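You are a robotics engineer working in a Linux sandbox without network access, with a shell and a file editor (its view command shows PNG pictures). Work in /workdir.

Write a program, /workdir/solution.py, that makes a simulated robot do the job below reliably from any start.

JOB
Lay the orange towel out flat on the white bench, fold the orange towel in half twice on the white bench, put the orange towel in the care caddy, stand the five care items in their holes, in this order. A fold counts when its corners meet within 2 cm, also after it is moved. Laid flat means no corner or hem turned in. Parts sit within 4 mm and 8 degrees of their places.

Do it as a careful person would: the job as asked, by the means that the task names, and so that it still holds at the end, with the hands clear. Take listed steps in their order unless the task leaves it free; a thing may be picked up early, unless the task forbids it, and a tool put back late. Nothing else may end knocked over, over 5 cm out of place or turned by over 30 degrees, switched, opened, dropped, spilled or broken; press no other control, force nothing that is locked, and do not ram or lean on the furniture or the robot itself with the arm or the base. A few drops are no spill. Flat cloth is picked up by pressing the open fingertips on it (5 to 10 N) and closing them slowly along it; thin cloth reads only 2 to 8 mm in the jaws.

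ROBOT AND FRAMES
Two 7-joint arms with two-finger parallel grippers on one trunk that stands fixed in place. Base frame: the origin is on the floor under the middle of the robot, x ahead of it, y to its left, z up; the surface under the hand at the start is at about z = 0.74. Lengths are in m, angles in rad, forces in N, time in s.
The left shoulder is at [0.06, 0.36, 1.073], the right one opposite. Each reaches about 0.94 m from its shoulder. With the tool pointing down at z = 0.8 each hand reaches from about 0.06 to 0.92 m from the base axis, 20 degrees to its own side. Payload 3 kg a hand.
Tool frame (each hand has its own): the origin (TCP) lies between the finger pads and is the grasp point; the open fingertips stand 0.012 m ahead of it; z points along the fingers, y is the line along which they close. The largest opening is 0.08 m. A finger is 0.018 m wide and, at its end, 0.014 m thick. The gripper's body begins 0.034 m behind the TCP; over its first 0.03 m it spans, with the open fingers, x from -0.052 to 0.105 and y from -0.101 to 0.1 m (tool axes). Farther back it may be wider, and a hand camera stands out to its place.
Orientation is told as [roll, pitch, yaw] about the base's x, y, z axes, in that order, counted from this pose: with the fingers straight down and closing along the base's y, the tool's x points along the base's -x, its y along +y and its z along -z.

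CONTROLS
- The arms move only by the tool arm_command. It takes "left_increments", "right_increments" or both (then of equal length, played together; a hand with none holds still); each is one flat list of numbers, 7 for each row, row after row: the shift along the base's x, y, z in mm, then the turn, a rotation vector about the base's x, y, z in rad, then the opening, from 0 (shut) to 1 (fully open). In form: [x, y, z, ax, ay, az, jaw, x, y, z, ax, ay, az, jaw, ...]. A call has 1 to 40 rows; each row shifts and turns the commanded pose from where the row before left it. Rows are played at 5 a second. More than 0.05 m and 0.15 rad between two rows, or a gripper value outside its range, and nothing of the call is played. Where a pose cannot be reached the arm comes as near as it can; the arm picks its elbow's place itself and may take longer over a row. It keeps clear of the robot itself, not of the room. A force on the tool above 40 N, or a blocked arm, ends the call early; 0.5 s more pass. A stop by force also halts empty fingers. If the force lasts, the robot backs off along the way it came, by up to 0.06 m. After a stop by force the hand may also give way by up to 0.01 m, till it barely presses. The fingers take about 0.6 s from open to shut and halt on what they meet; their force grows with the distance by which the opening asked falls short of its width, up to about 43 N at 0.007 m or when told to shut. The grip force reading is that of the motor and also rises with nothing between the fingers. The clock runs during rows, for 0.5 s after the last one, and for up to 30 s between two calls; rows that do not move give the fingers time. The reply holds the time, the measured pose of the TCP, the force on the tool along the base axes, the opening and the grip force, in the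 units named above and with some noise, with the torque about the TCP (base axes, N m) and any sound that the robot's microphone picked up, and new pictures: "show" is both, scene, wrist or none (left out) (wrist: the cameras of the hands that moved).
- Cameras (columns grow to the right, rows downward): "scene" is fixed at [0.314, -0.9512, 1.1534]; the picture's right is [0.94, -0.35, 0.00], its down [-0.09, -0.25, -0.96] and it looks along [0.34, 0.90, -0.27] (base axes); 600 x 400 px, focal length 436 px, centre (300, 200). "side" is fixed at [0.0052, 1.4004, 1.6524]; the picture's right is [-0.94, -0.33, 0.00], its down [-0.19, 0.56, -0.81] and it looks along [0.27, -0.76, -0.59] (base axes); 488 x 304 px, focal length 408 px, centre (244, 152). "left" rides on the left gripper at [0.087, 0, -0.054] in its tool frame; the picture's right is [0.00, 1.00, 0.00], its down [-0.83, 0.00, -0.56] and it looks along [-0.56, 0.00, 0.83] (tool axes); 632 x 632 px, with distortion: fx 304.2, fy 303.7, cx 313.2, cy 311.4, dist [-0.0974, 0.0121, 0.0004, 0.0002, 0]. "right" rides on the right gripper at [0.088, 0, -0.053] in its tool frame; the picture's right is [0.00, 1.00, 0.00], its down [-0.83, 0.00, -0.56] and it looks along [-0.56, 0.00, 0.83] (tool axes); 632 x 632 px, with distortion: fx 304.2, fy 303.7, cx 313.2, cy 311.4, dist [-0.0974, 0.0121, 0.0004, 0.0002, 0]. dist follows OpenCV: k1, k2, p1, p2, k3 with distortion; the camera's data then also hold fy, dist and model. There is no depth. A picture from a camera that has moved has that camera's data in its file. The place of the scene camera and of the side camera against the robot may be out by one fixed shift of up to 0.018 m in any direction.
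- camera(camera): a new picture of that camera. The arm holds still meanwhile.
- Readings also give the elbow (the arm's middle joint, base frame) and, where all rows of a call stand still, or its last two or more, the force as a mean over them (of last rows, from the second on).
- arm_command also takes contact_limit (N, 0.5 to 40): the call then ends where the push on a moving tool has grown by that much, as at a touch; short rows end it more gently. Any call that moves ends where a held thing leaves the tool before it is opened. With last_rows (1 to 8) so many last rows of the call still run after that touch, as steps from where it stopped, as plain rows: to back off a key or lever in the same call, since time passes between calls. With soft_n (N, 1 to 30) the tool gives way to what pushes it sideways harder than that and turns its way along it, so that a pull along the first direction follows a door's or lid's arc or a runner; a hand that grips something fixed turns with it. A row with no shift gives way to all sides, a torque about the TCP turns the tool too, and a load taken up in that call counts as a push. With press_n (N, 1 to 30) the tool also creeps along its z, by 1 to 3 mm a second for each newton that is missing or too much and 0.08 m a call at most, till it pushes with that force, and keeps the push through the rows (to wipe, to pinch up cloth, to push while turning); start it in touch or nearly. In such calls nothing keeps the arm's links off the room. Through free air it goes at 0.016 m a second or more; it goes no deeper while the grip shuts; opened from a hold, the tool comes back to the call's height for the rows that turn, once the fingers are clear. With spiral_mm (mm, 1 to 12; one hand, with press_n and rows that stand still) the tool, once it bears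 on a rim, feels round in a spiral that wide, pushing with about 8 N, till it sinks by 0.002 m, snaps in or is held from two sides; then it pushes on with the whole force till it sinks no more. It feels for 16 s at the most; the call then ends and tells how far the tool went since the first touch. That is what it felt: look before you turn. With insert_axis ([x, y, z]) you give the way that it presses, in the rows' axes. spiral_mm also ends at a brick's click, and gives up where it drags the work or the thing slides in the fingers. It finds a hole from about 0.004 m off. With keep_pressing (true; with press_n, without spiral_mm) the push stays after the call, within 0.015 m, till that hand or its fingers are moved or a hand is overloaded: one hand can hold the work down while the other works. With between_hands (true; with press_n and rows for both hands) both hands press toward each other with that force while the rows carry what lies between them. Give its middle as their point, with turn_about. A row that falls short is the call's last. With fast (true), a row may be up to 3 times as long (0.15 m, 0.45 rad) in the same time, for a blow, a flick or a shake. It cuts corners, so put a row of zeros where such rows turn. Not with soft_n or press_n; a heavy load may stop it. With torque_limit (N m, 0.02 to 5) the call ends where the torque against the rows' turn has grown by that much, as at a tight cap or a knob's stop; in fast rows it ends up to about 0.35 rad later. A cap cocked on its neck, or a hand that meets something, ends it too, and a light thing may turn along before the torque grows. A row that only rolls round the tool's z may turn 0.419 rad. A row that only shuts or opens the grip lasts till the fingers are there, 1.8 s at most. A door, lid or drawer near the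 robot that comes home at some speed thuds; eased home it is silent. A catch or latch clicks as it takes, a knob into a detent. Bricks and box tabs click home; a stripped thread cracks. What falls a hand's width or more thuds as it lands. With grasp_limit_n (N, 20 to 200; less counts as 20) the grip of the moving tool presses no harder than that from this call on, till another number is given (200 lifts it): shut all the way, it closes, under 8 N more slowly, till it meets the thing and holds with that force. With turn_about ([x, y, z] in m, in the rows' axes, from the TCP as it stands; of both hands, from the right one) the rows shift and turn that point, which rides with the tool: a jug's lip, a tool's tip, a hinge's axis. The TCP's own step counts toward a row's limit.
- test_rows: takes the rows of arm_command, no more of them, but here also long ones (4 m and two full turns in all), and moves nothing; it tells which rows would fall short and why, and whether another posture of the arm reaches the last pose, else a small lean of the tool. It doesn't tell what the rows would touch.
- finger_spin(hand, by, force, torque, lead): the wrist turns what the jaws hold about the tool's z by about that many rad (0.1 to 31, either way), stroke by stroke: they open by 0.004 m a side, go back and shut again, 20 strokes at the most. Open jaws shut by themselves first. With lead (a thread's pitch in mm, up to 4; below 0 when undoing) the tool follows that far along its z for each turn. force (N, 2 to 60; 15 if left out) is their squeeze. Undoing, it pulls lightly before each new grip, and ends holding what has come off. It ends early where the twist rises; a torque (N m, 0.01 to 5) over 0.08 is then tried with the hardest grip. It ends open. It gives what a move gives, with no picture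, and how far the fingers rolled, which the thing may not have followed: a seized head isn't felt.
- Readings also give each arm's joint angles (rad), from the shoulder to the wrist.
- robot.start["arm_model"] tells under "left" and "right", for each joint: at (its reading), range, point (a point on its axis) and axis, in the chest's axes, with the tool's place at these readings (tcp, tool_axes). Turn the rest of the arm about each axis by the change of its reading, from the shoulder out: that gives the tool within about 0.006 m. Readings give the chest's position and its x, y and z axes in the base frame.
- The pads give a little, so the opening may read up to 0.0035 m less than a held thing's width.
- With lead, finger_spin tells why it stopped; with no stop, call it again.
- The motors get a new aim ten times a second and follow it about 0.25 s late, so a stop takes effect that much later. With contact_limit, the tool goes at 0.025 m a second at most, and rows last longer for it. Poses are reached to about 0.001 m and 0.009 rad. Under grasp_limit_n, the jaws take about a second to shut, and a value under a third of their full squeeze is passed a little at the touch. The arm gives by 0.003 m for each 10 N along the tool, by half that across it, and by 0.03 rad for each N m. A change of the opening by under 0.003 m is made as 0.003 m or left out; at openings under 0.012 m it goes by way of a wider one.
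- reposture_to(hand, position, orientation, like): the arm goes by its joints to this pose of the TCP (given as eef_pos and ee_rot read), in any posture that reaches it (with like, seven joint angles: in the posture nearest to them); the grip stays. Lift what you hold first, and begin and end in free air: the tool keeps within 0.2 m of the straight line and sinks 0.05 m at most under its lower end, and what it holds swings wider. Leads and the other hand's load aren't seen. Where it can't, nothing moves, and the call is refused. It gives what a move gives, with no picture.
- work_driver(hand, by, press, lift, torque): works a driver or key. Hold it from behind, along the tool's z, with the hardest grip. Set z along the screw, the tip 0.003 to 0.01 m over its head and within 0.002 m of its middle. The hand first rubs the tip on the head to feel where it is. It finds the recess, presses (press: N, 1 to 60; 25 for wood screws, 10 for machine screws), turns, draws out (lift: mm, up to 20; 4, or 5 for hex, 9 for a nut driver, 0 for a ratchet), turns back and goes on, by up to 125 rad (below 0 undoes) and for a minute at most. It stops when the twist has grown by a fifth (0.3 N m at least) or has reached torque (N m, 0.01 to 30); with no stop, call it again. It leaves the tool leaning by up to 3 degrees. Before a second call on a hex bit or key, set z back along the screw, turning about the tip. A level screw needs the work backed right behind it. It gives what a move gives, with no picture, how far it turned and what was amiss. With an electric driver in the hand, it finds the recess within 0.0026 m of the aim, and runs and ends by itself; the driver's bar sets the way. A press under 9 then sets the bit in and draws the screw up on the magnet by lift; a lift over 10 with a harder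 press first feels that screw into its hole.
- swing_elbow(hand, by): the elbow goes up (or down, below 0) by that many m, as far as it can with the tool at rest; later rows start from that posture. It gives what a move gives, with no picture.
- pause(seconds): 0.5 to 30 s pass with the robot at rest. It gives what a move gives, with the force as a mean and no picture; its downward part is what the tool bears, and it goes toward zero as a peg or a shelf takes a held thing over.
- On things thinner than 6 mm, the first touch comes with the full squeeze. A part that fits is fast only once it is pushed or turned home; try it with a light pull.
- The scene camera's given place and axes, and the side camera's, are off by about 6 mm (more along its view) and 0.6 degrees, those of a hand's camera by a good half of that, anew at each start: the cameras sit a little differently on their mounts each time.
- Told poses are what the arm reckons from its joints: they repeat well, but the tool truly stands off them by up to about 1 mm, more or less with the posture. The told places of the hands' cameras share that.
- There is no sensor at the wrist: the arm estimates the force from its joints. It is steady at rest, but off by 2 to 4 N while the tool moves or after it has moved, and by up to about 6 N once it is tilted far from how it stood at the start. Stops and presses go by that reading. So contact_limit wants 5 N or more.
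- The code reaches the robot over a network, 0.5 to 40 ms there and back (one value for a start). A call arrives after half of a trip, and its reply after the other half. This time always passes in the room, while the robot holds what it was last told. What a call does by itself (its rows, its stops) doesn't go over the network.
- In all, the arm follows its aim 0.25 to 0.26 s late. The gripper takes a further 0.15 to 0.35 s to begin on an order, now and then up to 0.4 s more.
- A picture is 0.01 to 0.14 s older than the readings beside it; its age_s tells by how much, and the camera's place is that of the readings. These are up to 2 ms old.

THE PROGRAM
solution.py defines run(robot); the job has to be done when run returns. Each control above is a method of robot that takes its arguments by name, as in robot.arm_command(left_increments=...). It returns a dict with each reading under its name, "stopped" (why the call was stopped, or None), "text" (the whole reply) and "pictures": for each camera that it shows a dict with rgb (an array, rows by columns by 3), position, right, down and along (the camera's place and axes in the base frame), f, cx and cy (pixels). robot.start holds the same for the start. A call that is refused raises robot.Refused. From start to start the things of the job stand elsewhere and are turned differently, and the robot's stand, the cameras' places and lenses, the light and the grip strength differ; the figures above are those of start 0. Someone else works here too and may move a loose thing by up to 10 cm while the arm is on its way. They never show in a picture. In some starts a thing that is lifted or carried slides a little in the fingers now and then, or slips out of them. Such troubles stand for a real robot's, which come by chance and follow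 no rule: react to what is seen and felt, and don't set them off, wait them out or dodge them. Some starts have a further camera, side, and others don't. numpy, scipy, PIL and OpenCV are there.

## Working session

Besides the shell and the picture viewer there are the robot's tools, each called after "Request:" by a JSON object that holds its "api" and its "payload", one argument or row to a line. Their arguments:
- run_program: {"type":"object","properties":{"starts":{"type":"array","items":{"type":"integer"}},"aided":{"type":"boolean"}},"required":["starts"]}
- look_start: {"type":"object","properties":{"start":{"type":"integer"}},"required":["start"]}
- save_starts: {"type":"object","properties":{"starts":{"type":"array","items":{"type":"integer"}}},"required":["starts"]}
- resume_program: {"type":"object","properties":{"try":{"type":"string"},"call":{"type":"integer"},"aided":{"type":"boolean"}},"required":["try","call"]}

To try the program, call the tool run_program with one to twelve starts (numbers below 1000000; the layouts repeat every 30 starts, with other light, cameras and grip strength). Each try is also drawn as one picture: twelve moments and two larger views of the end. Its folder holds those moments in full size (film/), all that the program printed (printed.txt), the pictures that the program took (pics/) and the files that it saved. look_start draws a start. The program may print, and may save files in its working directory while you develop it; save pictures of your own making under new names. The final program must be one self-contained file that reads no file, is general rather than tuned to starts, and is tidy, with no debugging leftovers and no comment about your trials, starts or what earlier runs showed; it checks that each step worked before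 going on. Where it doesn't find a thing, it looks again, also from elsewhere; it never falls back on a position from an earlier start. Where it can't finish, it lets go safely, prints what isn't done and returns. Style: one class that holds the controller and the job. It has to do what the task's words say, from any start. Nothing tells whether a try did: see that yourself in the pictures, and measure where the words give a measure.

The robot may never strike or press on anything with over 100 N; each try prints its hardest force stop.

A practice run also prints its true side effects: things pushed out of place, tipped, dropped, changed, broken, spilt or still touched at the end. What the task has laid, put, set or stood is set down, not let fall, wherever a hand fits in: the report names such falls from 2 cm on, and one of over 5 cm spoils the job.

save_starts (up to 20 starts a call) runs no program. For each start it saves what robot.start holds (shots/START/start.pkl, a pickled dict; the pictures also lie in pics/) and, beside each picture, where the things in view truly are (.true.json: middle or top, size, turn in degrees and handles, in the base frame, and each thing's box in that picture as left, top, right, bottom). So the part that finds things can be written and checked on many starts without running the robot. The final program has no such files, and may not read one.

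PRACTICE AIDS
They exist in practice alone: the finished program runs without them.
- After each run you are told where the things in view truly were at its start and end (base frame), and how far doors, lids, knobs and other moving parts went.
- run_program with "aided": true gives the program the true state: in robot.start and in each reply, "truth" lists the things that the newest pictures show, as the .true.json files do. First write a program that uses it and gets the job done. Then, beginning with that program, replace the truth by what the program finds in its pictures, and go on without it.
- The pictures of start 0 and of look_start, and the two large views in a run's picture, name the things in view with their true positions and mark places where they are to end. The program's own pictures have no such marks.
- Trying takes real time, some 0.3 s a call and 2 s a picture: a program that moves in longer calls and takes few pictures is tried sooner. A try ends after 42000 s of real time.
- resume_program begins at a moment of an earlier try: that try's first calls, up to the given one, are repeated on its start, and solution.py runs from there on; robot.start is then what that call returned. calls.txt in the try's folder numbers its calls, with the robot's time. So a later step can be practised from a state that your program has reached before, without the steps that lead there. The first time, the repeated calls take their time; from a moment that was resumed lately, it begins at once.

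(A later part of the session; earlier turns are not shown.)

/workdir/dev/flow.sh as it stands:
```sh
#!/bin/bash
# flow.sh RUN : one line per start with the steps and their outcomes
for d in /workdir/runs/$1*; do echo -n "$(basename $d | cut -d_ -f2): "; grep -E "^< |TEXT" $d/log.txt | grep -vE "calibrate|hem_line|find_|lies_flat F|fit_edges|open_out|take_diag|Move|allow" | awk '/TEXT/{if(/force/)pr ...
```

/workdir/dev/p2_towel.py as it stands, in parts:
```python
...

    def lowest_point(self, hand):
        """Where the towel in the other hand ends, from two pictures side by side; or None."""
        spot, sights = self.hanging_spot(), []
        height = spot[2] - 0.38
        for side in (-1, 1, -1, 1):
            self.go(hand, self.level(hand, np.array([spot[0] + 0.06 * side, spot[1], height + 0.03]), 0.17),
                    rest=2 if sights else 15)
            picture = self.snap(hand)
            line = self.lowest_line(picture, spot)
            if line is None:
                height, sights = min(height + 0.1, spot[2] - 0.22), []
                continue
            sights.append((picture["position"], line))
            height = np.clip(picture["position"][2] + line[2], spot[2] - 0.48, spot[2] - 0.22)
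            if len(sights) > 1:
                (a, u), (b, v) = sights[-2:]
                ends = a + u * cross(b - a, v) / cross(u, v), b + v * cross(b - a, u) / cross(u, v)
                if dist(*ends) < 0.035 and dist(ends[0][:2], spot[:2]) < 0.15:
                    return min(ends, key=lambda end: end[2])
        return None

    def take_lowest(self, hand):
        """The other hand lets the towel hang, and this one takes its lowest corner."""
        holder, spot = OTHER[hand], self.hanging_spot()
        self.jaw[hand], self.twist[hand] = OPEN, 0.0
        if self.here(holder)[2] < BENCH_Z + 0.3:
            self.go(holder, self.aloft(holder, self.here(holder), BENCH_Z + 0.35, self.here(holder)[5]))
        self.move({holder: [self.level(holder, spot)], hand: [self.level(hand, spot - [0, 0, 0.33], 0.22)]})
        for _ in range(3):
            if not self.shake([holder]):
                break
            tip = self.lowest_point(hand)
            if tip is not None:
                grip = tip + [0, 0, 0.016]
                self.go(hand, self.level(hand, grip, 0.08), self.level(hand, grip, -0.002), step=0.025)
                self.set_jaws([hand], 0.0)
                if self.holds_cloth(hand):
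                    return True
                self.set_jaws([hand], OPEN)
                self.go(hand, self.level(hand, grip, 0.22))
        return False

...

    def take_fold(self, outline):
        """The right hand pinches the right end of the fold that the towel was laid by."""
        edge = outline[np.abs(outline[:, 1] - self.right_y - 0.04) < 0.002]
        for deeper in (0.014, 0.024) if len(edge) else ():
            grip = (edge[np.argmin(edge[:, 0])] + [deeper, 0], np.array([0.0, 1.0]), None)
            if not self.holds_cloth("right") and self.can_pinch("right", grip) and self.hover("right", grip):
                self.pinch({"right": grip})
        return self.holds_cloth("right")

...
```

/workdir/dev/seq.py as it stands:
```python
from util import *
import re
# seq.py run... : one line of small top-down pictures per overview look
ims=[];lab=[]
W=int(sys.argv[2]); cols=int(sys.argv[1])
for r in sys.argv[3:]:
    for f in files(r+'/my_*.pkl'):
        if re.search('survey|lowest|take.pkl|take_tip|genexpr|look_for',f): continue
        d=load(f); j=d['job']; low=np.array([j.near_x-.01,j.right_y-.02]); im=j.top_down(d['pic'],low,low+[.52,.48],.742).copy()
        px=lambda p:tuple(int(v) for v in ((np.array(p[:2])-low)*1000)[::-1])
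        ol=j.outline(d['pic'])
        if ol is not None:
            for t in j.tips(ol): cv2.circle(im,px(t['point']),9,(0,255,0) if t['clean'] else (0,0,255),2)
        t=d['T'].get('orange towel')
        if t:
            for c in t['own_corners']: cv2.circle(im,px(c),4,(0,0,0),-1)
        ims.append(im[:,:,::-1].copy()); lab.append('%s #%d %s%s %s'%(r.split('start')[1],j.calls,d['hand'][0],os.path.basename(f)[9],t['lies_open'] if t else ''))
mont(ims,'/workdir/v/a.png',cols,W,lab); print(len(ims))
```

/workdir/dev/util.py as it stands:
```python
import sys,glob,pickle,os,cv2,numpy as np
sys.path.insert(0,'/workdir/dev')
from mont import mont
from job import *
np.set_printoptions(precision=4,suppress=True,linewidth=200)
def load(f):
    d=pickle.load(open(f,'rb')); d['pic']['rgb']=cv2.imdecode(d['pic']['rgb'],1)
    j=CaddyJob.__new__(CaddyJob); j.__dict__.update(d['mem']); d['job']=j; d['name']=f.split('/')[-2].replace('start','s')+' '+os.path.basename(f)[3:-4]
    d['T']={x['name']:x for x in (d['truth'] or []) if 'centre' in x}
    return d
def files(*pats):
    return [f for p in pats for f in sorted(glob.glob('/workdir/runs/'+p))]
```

Request:
{"api": "run_program", "payload": {
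  "starts": [0,2,3,7,8,10,12,13,18,20,22,25],
  "aided": true
}}

```text
start 0: the program ran to its end; ended at 670 s after 294 calls; force stops 0; side effects: orange towel is still touched; picture: runs/041_start0/film.png
truly, at the start (base frame, m): orange towel middle [0.44, -0.198, 0.761], its own corners [[0.451, -0.31, 0.747], [0.416, -0.243, 0.741], [0.533, -0.151, 0.754], [0.415, -0.204, 0.741]], 19% lying open; white bench top [0.64, 0.179, 0.74], turned 90.0 degrees; care caddy top [0.415, 0.154, 0.744], turned 90.0 degrees; green solution bottle middle [0.492, 0.349, 0.794], turned -90.0 degrees; mini whitener bottle middle [0.306, 0.349, 0.788], turned -90.0 degrees; round dauber brush middle [0.552, 0.349, 0.79], turned -90.0 degrees; suede eraser middle [0.428, 0.349, 0.779], turned -90.0 degrees; cedar block middle [0.366, 0.349, 0.775], turned -90.0 degrees; stock board middle [0.43, 0.349, 0.744], turned -90.0 degrees; care caddy middle [0.445, 0.154, 0.758], turned -90.0 degrees; folded grey shorts middle [0.436, 0.579, 0.764], turned -89.0 degrees; folded black shorts middle [0.428, 0.576, 0.748], turned -91.0 degrees
truly, at the end (base frame, m): orange towel middle [0.464, -0.211, 0.746], its own corners [[0.388, 0.01, 0.752], [0.554, -0.134, 0.741], [0.402, -0.45, 0.736], [0.638, -0.289, 0.746]], 57% lying open; white bench top [0.64, 0.179, 0.74], turned 90.0 degrees; care caddy top [0.415, 0.154, 0.744], turned 90.0 degrees; green solution bottle middle [0.492, 0.349, 0.794], turned -90.0 degrees; mini whitener bottle middle [0.306, 0.349, 0.788], turned -90.0 degrees; round dauber brush middle [0.552, 0.349, 0.79], turned -90.0 degrees; suede eraser middle [0.428, 0.349, 0.779], turned -90.0 degrees; cedar block middle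 [0.366, 0.349, 0.775], turned -90.0 degrees; care caddy middle [0.445, 0.154, 0.758], turned -90.0 degrees; stock board middle [0.43, 0.349, 0.744], turned -90.0 degrees
<run_path>.Unfinished: time

start 2: the program ran to its end; ended at 221 s after 96 calls; force stops 0; side effects: none; picture: runs/041_start2/film.png
truly, at the start (base frame, m): orange towel middle [0.547, -0.396, 0.761], its own corners [[0.556, -0.505, 0.747], [0.524, -0.436, 0.741], [0.602, -0.331, 0.771], [0.499, -0.419, 0.741]], 24% lying open; white bench top [0.69, -0.021, 0.74], turned 90.0 degrees; care caddy top [0.465, -0.046, 0.744], turned 90.0 degrees; green solution bottle middle [0.542, 0.149, 0.794], turned -90.0 degrees; mini whitener bottle middle [0.356, 0.149, 0.788], turned -90.0 degrees; round dauber brush middle [0.602, 0.149, 0.79], turned -90.0 degrees; suede eraser middle [0.491, 0.152, 0.779], turned -153.0 degrees; cedar block middle [0.416, 0.149, 0.775], turned -90.0 degrees; stock board middle [0.48, 0.149, 0.744], turned -90.0 degrees; care caddy middle [0.495, -0.046, 0.758], turned -90.0 degrees; folded grey shorts middle [0.486, 0.379, 0.764], turned -89.0 degrees; folded black shorts middle [0.478, 0.376, 0.748], turned -91.0 degrees; blue work shorts middle [0.912, 0.333, 0.768], its own corners (two of the hem, then the upper outer ends) [[0.957, 0.286, 0.741], [0.944, 0.395, 0.741], [0.962, 0.384, 0.764], [1.0, 0.332, 0.743]], the middle of its top edge [0.919, 0.423, 0.776], 24% lying open
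truly, at the end (base frame, m): orange towel middle [0.491, -0.387, 0.741], its own corners [[0.344, -0.576, 0.749], [0.625, -0.584, 0.741], [0.642, -0.191, 0.741], [0.348, -0.19, 0.746]], 97% lying open; white bench top [0.69, -0.021, 0.74], turned 90.0 degrees; care caddy top [0.465, -0.046, 0.744], turned 90.0 degrees; green solution bottle middle [0.542, 0.149, 0.794], turned -90.0 degrees; mini whitener bottle middle [0.356, 0.149, 0.788], turned -90.0 degrees; round dauber brush middle [0.602, 0.149, 0.79], turned -90.0 degrees; suede eraser middle [0.491, 0.152, 0.779], turned -153.0 degrees; cedar block middle [0.416, 0.149, 0.775], turned -90.0 degrees; folded grey shorts middle [0.486, 0.379, 0.764], turned -89.0 degrees; folded black shorts middle [0.478, 0.376, 0.748], turned -91.0 degrees; stock board middle [0.48, 0.149, 0.744], turned -90.0 degrees
FLAT at 221.0 0.97

start 3: the program ran to its end; ended at 330 s after 145 calls; force stops 0; side effects: none; picture: runs/041_start3/film.png
truly, at the start (base frame, m): orange towel middle [0.416, -0.301, 0.764], its own corners [[0.49, -0.395, 0.753], [0.424, -0.368, 0.742], [0.441, -0.169, 0.741], [0.397, -0.345, 0.741]], 18% lying open; white bench top [0.64, 0.029, 0.74], turned 90.0 degrees; care caddy top [0.415, 0.004, 0.744], turned 90.0 degrees; green solution bottle middle [0.492, 0.199, 0.794], turned -90.0 degrees; mini whitener bottle middle [0.306, 0.199, 0.788], turned -90.0 degrees; round dauber brush middle [0.552, 0.199, 0.79], turned -90.0 degrees; suede eraser middle [0.441, 0.197, 0.779], turned 171.0 degrees; cedar block middle [0.366, 0.199, 0.775], turned -90.0 degrees; stock board middle [0.43, 0.199, 0.744], turned -90.0 degrees; care caddy middle [0.445, 0.004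, 0.758], turned -90.0 degrees; folded grey shorts middle [0.436, 0.429, 0.764], turned -89.0 degrees
truly, at the end (base frame, m): orange towel middle [0.542, -0.332, 0.741], its own corners [[0.691, -0.531, 0.743], [0.398, -0.529, 0.741], [0.397, -0.132, 0.741], [0.691, -0.14, 0.741]], 99% lying open; white bench top [0.64, 0.029, 0.74], turned 90.0 degrees; care caddy top [0.415, 0.004, 0.744], turned 90.0 degrees; green solution bottle middle [0.492, 0.199, 0.794], turned -90.0 degrees; mini whitener bottle middle [0.306, 0.199, 0.788], turned -90.0 degrees; round dauber brush middle [0.552, 0.199, 0.79], turned -90.0 degrees; suede eraser middle [0.441, 0.197, 0.779], turned 171.0 degrees; cedar block middle [0.366, 0.199, 0.775], turned -90.0 degrees; folded grey shorts middle [0.436, 0.429, 0.764], turned -89.0 degrees; stock board middle [0.43, 0.199, 0.744], turned -90.0 degrees; folded black shorts middle [0.428, 0.426, 0.748], turned -91.0 degrees
FLAT at 330.5 0.99

start 7: the program ran to its end; ended at 399 s after 177 calls; force stops 0; side effects: none; picture: runs/041_start7/film.png
truly, at the start (base frame, m): orange towel middle [0.521, -0.251, 0.764], its own corners [[0.569, -0.359, 0.744], [0.511, -0.312, 0.741], [0.572, -0.198, 0.745], [0.501, -0.292, 0.741]], 19% lying open; white bench top [0.64, 0.079, 0.74], turned 90.0 degrees; care caddy top [0.415, 0.054, 0.744], turned 90.0 degrees; green solution bottle middle [0.492, 0.249, 0.794], turned -90.0 degrees; mini whitener bottle middle [0.306, 0.249, 0.788], turned -90.0 degrees; round dauber brush middle [0.552, 0.249, 0.79], turned -90.0 degrees; suede eraser middle [0.416, 0.247, 0.779], turned 123.0 degrees; cedar block middle [0.366, 0.249, 0.775], turned -90.0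 degrees; stock board middle [0.43, 0.249, 0.744], turned -90.0 degrees; care caddy middle [0.445, 0.054, 0.758], turned -90.0 degrees; folded grey shorts middle [0.436, 0.479, 0.764], turned -89.0 degrees; folded black shorts middle [0.428, 0.476, 0.748], turned -91.0 degrees
truly, at the end (base frame, m): orange towel middle [0.542, -0.28, 0.742], its own corners [[0.396, -0.477, 0.749], [0.685, -0.473, 0.741], [0.685, -0.081, 0.749], [0.395, -0.087, 0.753]], 98% lying open; white bench top [0.64, 0.079, 0.74], turned 90.0 degrees; care caddy top [0.415, 0.054, 0.744], turned 90.0 degrees; green solution bottle middle [0.492, 0.249, 0.794], turned -90.0 degrees; mini whitener bottle middle [0.306, 0.249, 0.788], turned -90.0 degrees; round dauber brush middle [0.552, 0.249, 0.79], turned -90.0 degrees; suede eraser middle [0.416, 0.247, 0.779], turned 123.0 degrees; cedar block middle [0.366, 0.249, 0.775], turned -90.0 degrees; stock board middle [0.43, 0.249, 0.744], turned -90.0 degrees; folded grey shorts middle [0.436, 0.479, 0.764], turned -89.0 degrees; folded black shorts middle [0.428, 0.476, 0.748], turned -91.0 degrees; care caddy middle [0.445, 0.054, 0.758], turned -90.0 degrees
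FLAT at 398.6 0.98

start 8: the program ran to its end; ended at 300 s after 133 calls; force stops 0; side effects: none; picture: runs/041_start8/film.png
truly, at the start (base frame, m): orange towel middle [0.543, -0.207, 0.761], its own corners [[0.625, -0.29, 0.753], [0.555, -0.27, 0.743], [0.586, -0.169, 0.758], [0.526, -0.26, 0.741]], 21% lying open; white bench top [0.69, 0.129, 0.74], turned 90.0 degrees; care caddy top [0.465, 0.104, 0.744], turned 90.0 degrees; green solution bottle middle [0.542, 0.299, 0.794], turned -90.0 degrees; mini whitener bottle middle [0.356, 0.299, 0.788], turned -90.0 degrees; round dauber brush middle [0.602, 0.299, 0.79], turned -90.0 degrees; suede eraser middle [0.478, 0.299, 0.779], turned -90.0 degrees; cedar block middle [0.416, 0.299, 0.775], turned -90.0 degrees; care caddy middle [0.495, 0.104, 0.758], turned -90.0 degrees; stock board middle [0.48, 0.299, 0.744], turned -90.0 degrees
truly, at the end (base frame, m): orange towel middle [0.575, -0.243, 0.741], its own corners [[0.715, -0.045, 0.753], [0.431, -0.054, 0.741], [0.432, -0.443, 0.747], [0.724, -0.431, 0.749]], 100% lying open; white bench top [0.69, 0.129, 0.74], turned 90.0 degrees; care caddy top [0.465, 0.104, 0.744], turned 90.0 degrees; green solution bottle middle [0.542, 0.299, 0.794], turned -90.0 degrees; mini whitener bottle middle [0.356, 0.299, 0.788], turned -90.0 degrees; round dauber brush middle [0.602, 0.299, 0.79], turned -90.0 degrees; suede eraser middle [0.478, 0.299, 0.779], turned -90.0 degrees; cedar block middle [0.416, 0.299, 0.775], turned -90.0 degrees; stock board middle [0.48, 0.299, 0.744], turned -90.0 degrees; care caddy middle [0.495, 0.104, 0.758], turned -90.0 degrees; folded grey shorts middle [0.486, 0.529, 0.764],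 turned -89.0 degrees; folded black shorts middle [0.478, 0.526, 0.748], turned -91.0 degrees
FLAT at 299.7 1.0

start 10: the program ran to its end; ended at 610 s after 246 calls; force stops 0; side effects: none; picture: runs/041_start10/film.png
truly, at the start (base frame, m): orange towel middle [0.576, -0.363, 0.762], its own corners [[0.627, -0.463, 0.745], [0.567, -0.425, 0.741], [0.592, -0.228, 0.755], [0.555, -0.412, 0.761]], 23% lying open; white bench top [0.69, -0.021, 0.74], turned 90.0 degrees; care caddy top [0.465, -0.046, 0.744], turned 90.0 degrees; green solution bottle middle [0.542, 0.149, 0.794], turned -90.0 degrees; mini whitener bottle middle [0.335, 0.105, 0.788], turned 180.0 degrees; round dauber brush middle [0.602, 0.149, 0.79], turned -90.0 degrees; suede eraser middle [0.478, 0.149, 0.779], turned -90.0 degrees; cedar block middle [0.416, 0.149, 0.775], turned -90.0 degrees; stock board middle [0.48, 0.149, 0.744], turned -90.0 degrees; folded grey shorts middle [0.486, 0.379, 0.764], turned -89.0 degrees; care caddy middle [0.495, -0.046, 0.758], turned -90.0 degrees; folded black shorts middle [0.478, 0.376, 0.748], turned -91.0 degrees
truly, at the end (base frame, m): orange towel middle [0.527, -0.339, 0.743], its own corners [[0.664, -0.539, 0.743], [0.376, -0.522, 0.747], [0.387, -0.165, 0.778], [0.626, -0.182, 0.753]], 94% lying open; white bench top [0.69, -0.021, 0.74], turned 90.0 degrees; care caddy top [0.465, -0.046, 0.744], turned 90.0 degrees; green solution bottle middle [0.542, 0.149, 0.794], turned -90.0 degrees; mini whitener bottle middle [0.335, 0.105, 0.788], turned 180.0 degrees; round dauber brush middle [0.602, 0.149, 0.79], turned -90.0 degrees; suede eraser middle [0.478, 0.149, 0.779], turned -90.0 degrees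; cedar block middle [0.416, 0.149, 0.775], turned -90.0 degrees; folded grey shorts middle [0.486, 0.379, 0.764], turned -89.0 degrees; folded black shorts middle [0.478, 0.376, 0.748], turned -91.0 degrees; stock board middle [0.48, 0.149, 0.744], turned -90.0 degrees
<run_path>.Unfinished: time

start 12: the program ran to its end; ended at 579 s after 258 calls; force stops 0; side effects: none; picture: runs/041_start12/film.png
truly, at the start (base frame, m): orange towel middle [0.528, -0.317, 0.761], its own corners [[0.596, -0.402, 0.75], [0.532, -0.385, 0.741], [0.583, -0.241, 0.741], [0.498, -0.347, 0.741]], 18% lying open; white bench top [0.64, 0.029, 0.74], turned 90.0 degrees; care caddy top [0.415, 0.004, 0.744], turned 90.0 degrees; green solution bottle middle [0.492, 0.199, 0.794], turned -90.0 degrees; mini whitener bottle middle [0.306, 0.199, 0.788], turned -90.0 degrees; round dauber brush middle [0.552, 0.199, 0.79], turned -90.0 degrees; suede eraser middle [0.413, 0.202, 0.779], turned -177.0 degrees; cedar block middle [0.366, 0.199, 0.775], turned -90.0 degrees; care caddy middle [0.445, 0.004, 0.758], turned -90.0 degrees; stock board middle [0.43, 0.199, 0.744], turned -90.0 degrees; blue work shorts middle [0.863, 0.383, 0.768], its own corners (two of the hem, then the upper outer ends) [[0.907, 0.336, 0.741], [0.894, 0.444, 0.741], [0.912, 0.434, 0.764], [0.95, 0.381, 0.743]], the middle of its top edge [0.869, 0.473, 0.776], 24% lying open
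truly, at the end (base frame, m): orange towel middle [0.48, -0.343, 0.75], its own corners [[0.573, -0.267, 0.742], [0.53, -0.161, 0.741], [0.451, -0.393, 0.741], [0.511, -0.478, 0.762]], 33% lying open; white bench top [0.64, 0.029, 0.74], turned 90.0 degrees; care caddy top [0.415, 0.004, 0.744], turned 90.0 degrees; green solution bottle middle [0.492, 0.199, 0.794], turned -90.0 degrees; mini whitener bottle middle [0.306, 0.199, 0.788], turned -90.0 degrees; round dauber brush middle [0.552, 0.199, 0.79], turned -90.0 degrees; suede eraser middle [0.413, 0.202, 0.779], turned -177.0 degrees; cedar block middle [0.366, 0.199, 0.775], turned -90.0 degrees; folded grey shorts middle [0.436, 0.429, 0.764], turned -89.0 degrees; stock board middle [0.43, 0.199, 0.744], turned -90.0 degrees; folded black shorts middle [0.428, 0.426, 0.748], turned -91.0 degrees
<run_path>.Unfinished: time

start 13: the program ran to its end; ended at 309 s after 134 calls; force stops 0; side effects: none; picture: runs/041_start13/film.png
truly, at the start (base frame, m): orange towel middle [0.525, -0.383, 0.76], its own corners [[0.595, -0.49, 0.743], [0.531, -0.451, 0.741], [0.456, -0.201, 0.741], [0.512, -0.395, 0.741]], 28% lying open; white bench top [0.64, -0.021, 0.74], turned 90.0 degrees; care caddy top [0.415, -0.046, 0.744], turned 90.0 degrees; green solution bottle middle [0.492, 0.149, 0.794], turned -90.0 degrees; mini whitener bottle middle [0.285, 0.151, 0.788], turned 26.0 degrees; round dauber brush middle [0.552, 0.149, 0.79], turned -90.0 degrees; suede eraser middle [0.428, 0.149, 0.779], turned -90.0 degrees; cedar block middle [0.366, 0.149, 0.775], turned -90.0 degrees; stock board middle [0.43, 0.149, 0.744], turned -90.0 degrees; care caddy middle [0.445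, -0.046, 0.758], turned -90.0 degrees; folded grey shorts middle [0.436, 0.379, 0.764], turned -89.0 degrees; blue work shorts middle [0.862, 0.333, 0.768], its own corners (two of the hem, then the upper outer ends) [[0.907, 0.286, 0.741], [0.894, 0.394, 0.741], [0.912, 0.384, 0.764], [0.95, 0.332, 0.743]], the middle of its top edge [0.869, 0.423, 0.776], 24% lying open; folded black shorts middle [0.428, 0.376, 0.748], turned -91.0 degrees
truly, at the end (base frame, m): orange towel middle [0.487, -0.374, 0.741], its own corners [[0.625, -0.172, 0.741], [0.344, -0.188, 0.741], [0.345, -0.574, 0.741], [0.625, -0.557, 0.753]], 99% lying open; white bench top [0.64, -0.021, 0.74], turned 90.0 degrees; care caddy top [0.415, -0.046, 0.744], turned 90.0 degrees; green solution bottle middle [0.492, 0.149, 0.794], turned -90.0 degrees; mini whitener bottle middle [0.285, 0.151, 0.788], turned 26.0 degrees; round dauber brush middle [0.552, 0.149, 0.79], turned -90.0 degrees; suede eraser middle [0.428, 0.149, 0.779], turned -90.0 degrees; cedar block middle [0.366, 0.149, 0.775], turned -90.0 degrees; folded grey shorts middle [0.436, 0.379, 0.764], turned -89.0 degrees; folded black shorts middle [0.428, 0.376, 0.748], turned -91.0 degrees; stock board middle [0.43, 0.149, 0.744], turned -90.0 degrees
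FLAT at 308.6 0.99

start 18: the program ran to its end; ended at 494 s after 220 calls; force stops 0; side effects: none; picture: runs/041_start18/film.png
truly, at the start (base frame, m): orange towel middle [0.589, -0.186, 0.759], its own corners [[0.625, -0.29, 0.741], [0.578, -0.236, 0.741], [0.672, -0.149, 0.755], [0.528, -0.164, 0.741]], 23% lying open; white bench top [0.69, 0.179, 0.74], turned 90.0 degrees; care caddy top [0.465, 0.154, 0.744], turned 90.0 degrees; green solution bottle middle [0.542, 0.349, 0.794], turned -90.0 degrees; mini whitener bottle middle [0.356, 0.349, 0.788], turned -90.0 degrees; round dauber brush middle [0.602, 0.349, 0.79], turned -90.0 degrees; suede eraser middle [0.478, 0.349, 0.779], turned -90.0 degrees; cedar block middle [0.416, 0.349, 0.775], turned -90.0 degrees; stock board middle [0.48, 0.349, 0.744], turned -90.0 degrees; care caddy middle [0.495, 0.154, 0.758], turned -90.0 degrees; folded grey shorts middle [0.486, 0.579, 0.764], turned -89.0 degrees; folded black shorts middle [0.478, 0.576, 0.748], turned -91.0 degrees
truly, at the end (base frame, m): orange towel middle [0.545, -0.181, 0.741], its own corners [[0.401, -0.376, 0.745], [0.682, -0.37, 0.757], [0.688, 0.017, 0.741], [0.404, 0.006, 0.741]], 97% lying open; white bench top [0.69, 0.179, 0.74], turned 90.0 degrees; care caddy top [0.465, 0.154, 0.744], turned 90.0 degrees; green solution bottle middle [0.542, 0.349, 0.794], turned -90.0 degrees; mini whitener bottle middle [0.356, 0.349, 0.788], turned -90.0 degrees; round dauber brush middle [0.602, 0.349, 0.79], turned -90.0 degrees; suede eraser middle [0.478, 0.349, 0.779], turned -90.0 degrees; cedar block middle [0.416, 0.349, 0.775], turned -90.0 degrees; stock board middle [0.48, 0.349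, 0.744], turned -90.0 degrees; care caddy middle [0.495, 0.154, 0.758], turned -90.0 degrees; folded grey shorts middle [0.486, 0.579, 0.764], turned -89.0 degrees
FLAT at 494.4 0.97

start 20: the program ran to its end; ended at 590 s after 252 calls; force stops 0; side effects: none; picture: runs/041_start20/film.png
truly, at the start (base frame, m): orange towel middle [0.641, -0.362, 0.764], its own corners [[0.681, -0.466, 0.746], [0.619, -0.394, 0.741], [0.705, -0.286, 0.763], [0.61, -0.406, 0.741]], 19% lying open; white bench top [0.74, 0.029, 0.74], turned 90.0 degrees; care caddy top [0.515, 0.004, 0.744], turned 90.0 degrees; green solution bottle middle [0.592, 0.199, 0.794], turned -90.0 degrees; mini whitener bottle middle [0.406, 0.199, 0.788], turned -90.0 degrees; round dauber brush middle [0.652, 0.199, 0.79], turned -90.0 degrees; suede eraser middle [0.528, 0.199, 0.779], turned -90.0 degrees; cedar block middle [0.466, 0.199, 0.775], turned -90.0 degrees; stock board middle [0.53, 0.199, 0.744], turned -90.0 degrees; care caddy middle [0.545, 0.004, 0.758], turned -90.0 degrees; folded grey shorts middle [0.536, 0.429, 0.764], turned -89.0 degrees; folded black shorts middle [0.528, 0.426, 0.748], turned -91.0 degrees
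truly, at the end (base frame, m): orange towel middle [0.473, -0.374, 0.756], its own corners [[0.431, -0.455, 0.79], [0.392, -0.313, 0.746], [0.507, -0.34, 0.747], [0.472, -0.255, 0.755]], 24% lying open; white bench top [0.74, 0.029, 0.74], turned 90.0 degrees; care caddy top [0.515, 0.004, 0.744], turned 90.0 degrees; green solution bottle middle [0.592, 0.199, 0.794], turned -90.0 degrees; mini whitener bottle middle [0.406, 0.199, 0.788], turned -90.0 degrees; round dauber brush middle [0.652, 0.199, 0.79], turned -90.0 degrees; suede eraser middle [0.528, 0.199, 0.779], turned -90.0 degrees; cedar block middle [0.466, 0.199, 0.775], turned -90.0 degrees; folded grey shorts middle [0.536, 0.429, 0.764], turned -89.0 degrees; stock board middle [0.53, 0.199, 0.744], turned -90.0 degrees; folded black shorts middle [0.528, 0.426, 0.748], turned -91.0 degrees
<run_path>.Unfinished: time

start 22: the program ran to its end; ended at 641 s after 266 calls; force stops 0; side effects: orange towel is still touched; picture: runs/041_start22/film.png
truly, at the start (base frame, m): orange towel middle [0.566, -0.249, 0.761], its own corners [[0.637, -0.334, 0.748], [0.563, -0.308, 0.741], [0.583, -0.108, 0.741], [0.554, -0.282, 0.741]], 19% lying open; white bench top [0.69, 0.129, 0.74], turned 90.0 degrees; care caddy top [0.465, 0.104, 0.744], turned 90.0 degrees; green solution bottle middle [0.542, 0.299, 0.794], turned -90.0 degrees; mini whitener bottle middle [0.356, 0.299, 0.788], turned -90.0 degrees; round dauber brush middle [0.602, 0.299, 0.79], turned -90.0 degrees; suede eraser middle [0.478, 0.299, 0.779], turned -90.0 degrees; cedar block middle [0.416, 0.299, 0.775], turned -90.0 degrees; stock board middle [0.48, 0.299, 0.744], turned -90.0 degrees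; care caddy middle [0.495, 0.104, 0.758], turned -90.0 degrees; folded grey shorts middle [0.486, 0.529, 0.764], turned -89.0 degrees; folded black shorts middle [0.478, 0.526, 0.748], turned -91.0 degrees
truly, at the end (base frame, m): orange towel middle [0.437, -0.265, 0.749], its own corners [[0.595, -0.22, 0.741], [0.388, -0.03, 0.765], [0.581, -0.313, 0.748], [0.357, -0.489, 0.738]], 54% lying open; white bench top [0.69, 0.129, 0.74], turned 90.0 degrees; care caddy top [0.465, 0.104, 0.744], turned 90.0 degrees; green solution bottle middle [0.542, 0.299, 0.794], turned -90.0 degrees; mini whitener bottle middle [0.356, 0.299, 0.788], turned -90.0 degrees; round dauber brush middle [0.602, 0.299, 0.79], turned -90.0 degrees; suede eraser middle [0.478, 0.299, 0.779], turned -90.0 degrees; cedar block middle [0.416, 0.299, 0.775], turned -90.0 degrees; care caddy middle [0.495, 0.104, 0.758], turned -90.0 degrees; stock board middle [0.48, 0.299, 0.744], turned -90.0 degrees
<run_path>.Unfinished: time

start 25: the program ran to its end; ended at 289 s after 130 calls; force stops 0; side effects: none; picture: runs/041_start25/film.png
truly, at the start (base frame, m): orange towel middle [0.447, -0.17, 0.76], its own corners [[0.515, -0.263, 0.762], [0.46, -0.236, 0.742], [0.502, -0.021, 0.746], [0.396, -0.209, 0.741]], 20% lying open; white bench top [0.64, 0.179, 0.74], turned 90.0 degrees; care caddy top [0.415, 0.154, 0.744], turned 90.0 degrees; green solution bottle middle [0.492, 0.349, 0.794], turned -90.0 degrees; mini whitener bottle middle [0.296, 0.355, 0.788], turned 101.0 degrees; round dauber brush middle [0.552, 0.349, 0.79], turned -90.0 degrees; suede eraser middle [0.428, 0.349, 0.779], turned -90.0 degrees; cedar block middle [0.366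, 0.349, 0.775], turned -90.0 degrees; stock board middle [0.43, 0.349, 0.744], turned -90.0 degrees; care caddy middle [0.445, 0.154, 0.758], turned -90.0 degrees; folded grey shorts middle [0.436, 0.579, 0.764], turned -89.0 degrees; folded black shorts middle [0.428, 0.576, 0.748], turned -91.0 degrees; blue work shorts middle [0.863, 0.533, 0.768], its own corners (two of the hem, then the upper outer ends) [[0.907, 0.486, 0.741], [0.894, 0.594, 0.741], [0.912, 0.584, 0.764], [0.95, 0.531, 0.743]], the middle of its top edge [0.869, 0.623, 0.776], 24% lying open
truly, at the end (base frame, m): orange towel middle [0.593, -0.171, 0.741], its own corners [[0.741, 0.025, 0.741], [0.462, 0.015, 0.76], [0.445, -0.369, 0.741], [0.722, -0.352, 0.76]], 98% lying open; white bench top [0.64, 0.179, 0.74], turned 90.0 degrees; care caddy top [0.415, 0.154, 0.744], turned 90.0 degrees; green solution bottle middle [0.492, 0.349, 0.794], turned -90.0 degrees; mini whitener bottle middle [0.296, 0.355, 0.788], turned 101.0 degrees; round dauber brush middle [0.552, 0.349, 0.79], turned -90.0 degrees; suede eraser middle [0.428, 0.349, 0.779], turned -90.0 degrees; cedar block middle [0.366, 0.349, 0.775], turned -90.0 degrees; stock board middle [0.43, 0.349, 0.744], turned -90.0 degrees; care caddy middle [0.445, 0.154, 0.758], turned -90.0 degrees; folded grey shorts middle [0.436, 0.579, 0.764], turned -89.0 degrees
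FLAT at 289.2 0.98
```

```bash
cd /workdir/dev; ./flow.sh 041 | sed 's/lowest_point/lp/g; s/take_lowest/TL/g; s/spread/S/g; s/take_fold/TF/g'; python3 seq.py 9 210 041_start0 041_start10 041_start12 041_start20 041_start22
```

```text
start0: best- take#23 lp#30 lp#39 TL#41 lp#49 lp#58 lp#67 TL-#71 best- take#86 lp#95 TL#97 lp#109 lp#114 lp#123 TL-#127 best- take#140 lp#149 TL#151 lp#159 lp#168 lp#177 TL-#181 best- take#195 lp#204 TL#206 lp#214 TL#216 S#220 next+ top+ !L take#233 S#238 best- take#251 lp#258 TL#260 lp#268 lp#277 lp#286 TL#288 S#292 
start10: best- take#22 lp#29 TL#31 lp#39 TL#41 S#45 next+ top+ take#59 S#64 best+ take#81 S#86 best+ take#102 S#107 best+ take#122 S#127 best+ take#143 S#148 best- take#161 lp#168 TL#170 lp#178 TL#180 S#184 next+ top- TF#198 S#203 next+ top+ take#216 S#221 best+ take#238 S#243 
start12: best- take#23 lp#30 TL#32 lp#40 TL#42 S#46 next+ top+ take#58 S#63 best+ !L take#87 S#92 best+ take#116 S#121 best+ take-#140 best+ !L take#155 S#160 take#172 lp#179 TL#181 lp#189 TL#191 S#195 next+ top+ !L take#216 S#221 best- take#233 lp#240 TL#242 !['lefthandout !['lefthandout lp#250 TL#252 !['lefthandout S-#253 !['lefthandout !['lefthandout 
start13: best- take#22 lp#29 lp#38 lp#47 TL#49 lp#57 TL#59 S#63 next+ top- TF#75 S#80 next+ top+ take#93 S#98 best+ take#124 S#129 lies_flatlies_flat lay_flat#134 
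start18: best- take#21 lp#28 lp#37 lp#46 TL-#50 best- take#64 lp#71 TL#73 lp#81 TL#83 S#87 next+ top- TF#99 S#104 next+ top+ !L take#125 S#130 best+ !L take#154 S#159 best+ take#183 S#188 best+ take#210 S#215 lies_flatlies_flat lay_flat#220 
start2: best- take#21 lp#28 TL#30 lp#38 TL#40 S#44 next+ top+ !L take#65 S#70 best+ !L take#86 S#91 lies_flatlies_flat lay_flat#96 
start20: best- take#23 lp#30 TL#32 lp#44 lp#49 lp#58 TL#60 S#64 next+ top+ take#75 S#80 best- take#93 lp#100 TL#102 lp#110 TL#112 S#116 next- lp#127 TL#129 S#133 next+ !['righthandout top- lp#146 lp#155 lp#164 TL#166 S#170 next+ top+ take#181 S#186 best+ !L take#201 S#206 best- !L take#219 lp#226 !['lefthandout lp#235 !['lefthandout lp#244 !['lefthandout TL-#248 
start22: best- take#23 lp#30 TL#32 lp#40 TL#42 S#46 next+ top- TF#57 S#62 next+ top+ take#76 S#81 best+ take#96 S#101 best+ !L take#115 S#120 best+ take#134 S#139 take#152 lp#159 lp#168 TL#170 lp#178 TL#180 S#184 next+ top- TF#196 S#201 next+ !['righthandout top+ take#215 S#220 best- take#232 lp#239 lp#248 TL#250 lp#258 TL#260 S#264 
start25: best- take#23 lp#30 TL#32 lp#44 lp#49 TL#51 S#55 next+ top- TF#67 S#72 next- lp#83 TL#85 S#89 next+ top- TF#101 S#106 next+ top+ take#120 S#125 lies_flatlies_flat lay_flat#130 
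start3: best- take#23 lp#30 TL#32 lp#40 lp#49 lp#58 TL-#62 best- take#76 lp#85 TL#87 lp#95 TL#97 S#101 next+ top+ take#114 S#119 best+ take#135 S#140 lies_flatlies_flat lay_flat#145 
start7: best- take#38 lp#45 TL#47 lp#55 lp#64 lp#73 TL-#77 best- take#91 lp#98 lp#107 TL#109 lp#117 TL#119 S#123 next+ top+ !L take#146 S#151 best+ take#166 S#171 lies_flatlies_flat lay_flat#177 
start8: best- take#22 lp#29 TL#31 lp#39 TL#41 S#45 next+ top- TF#56 S#61 next+ top+ take#74 S#79 best+ take#103 S#108 best+ take#123 S#128 lies_flatlies_flat lay_flat#133 
54
```

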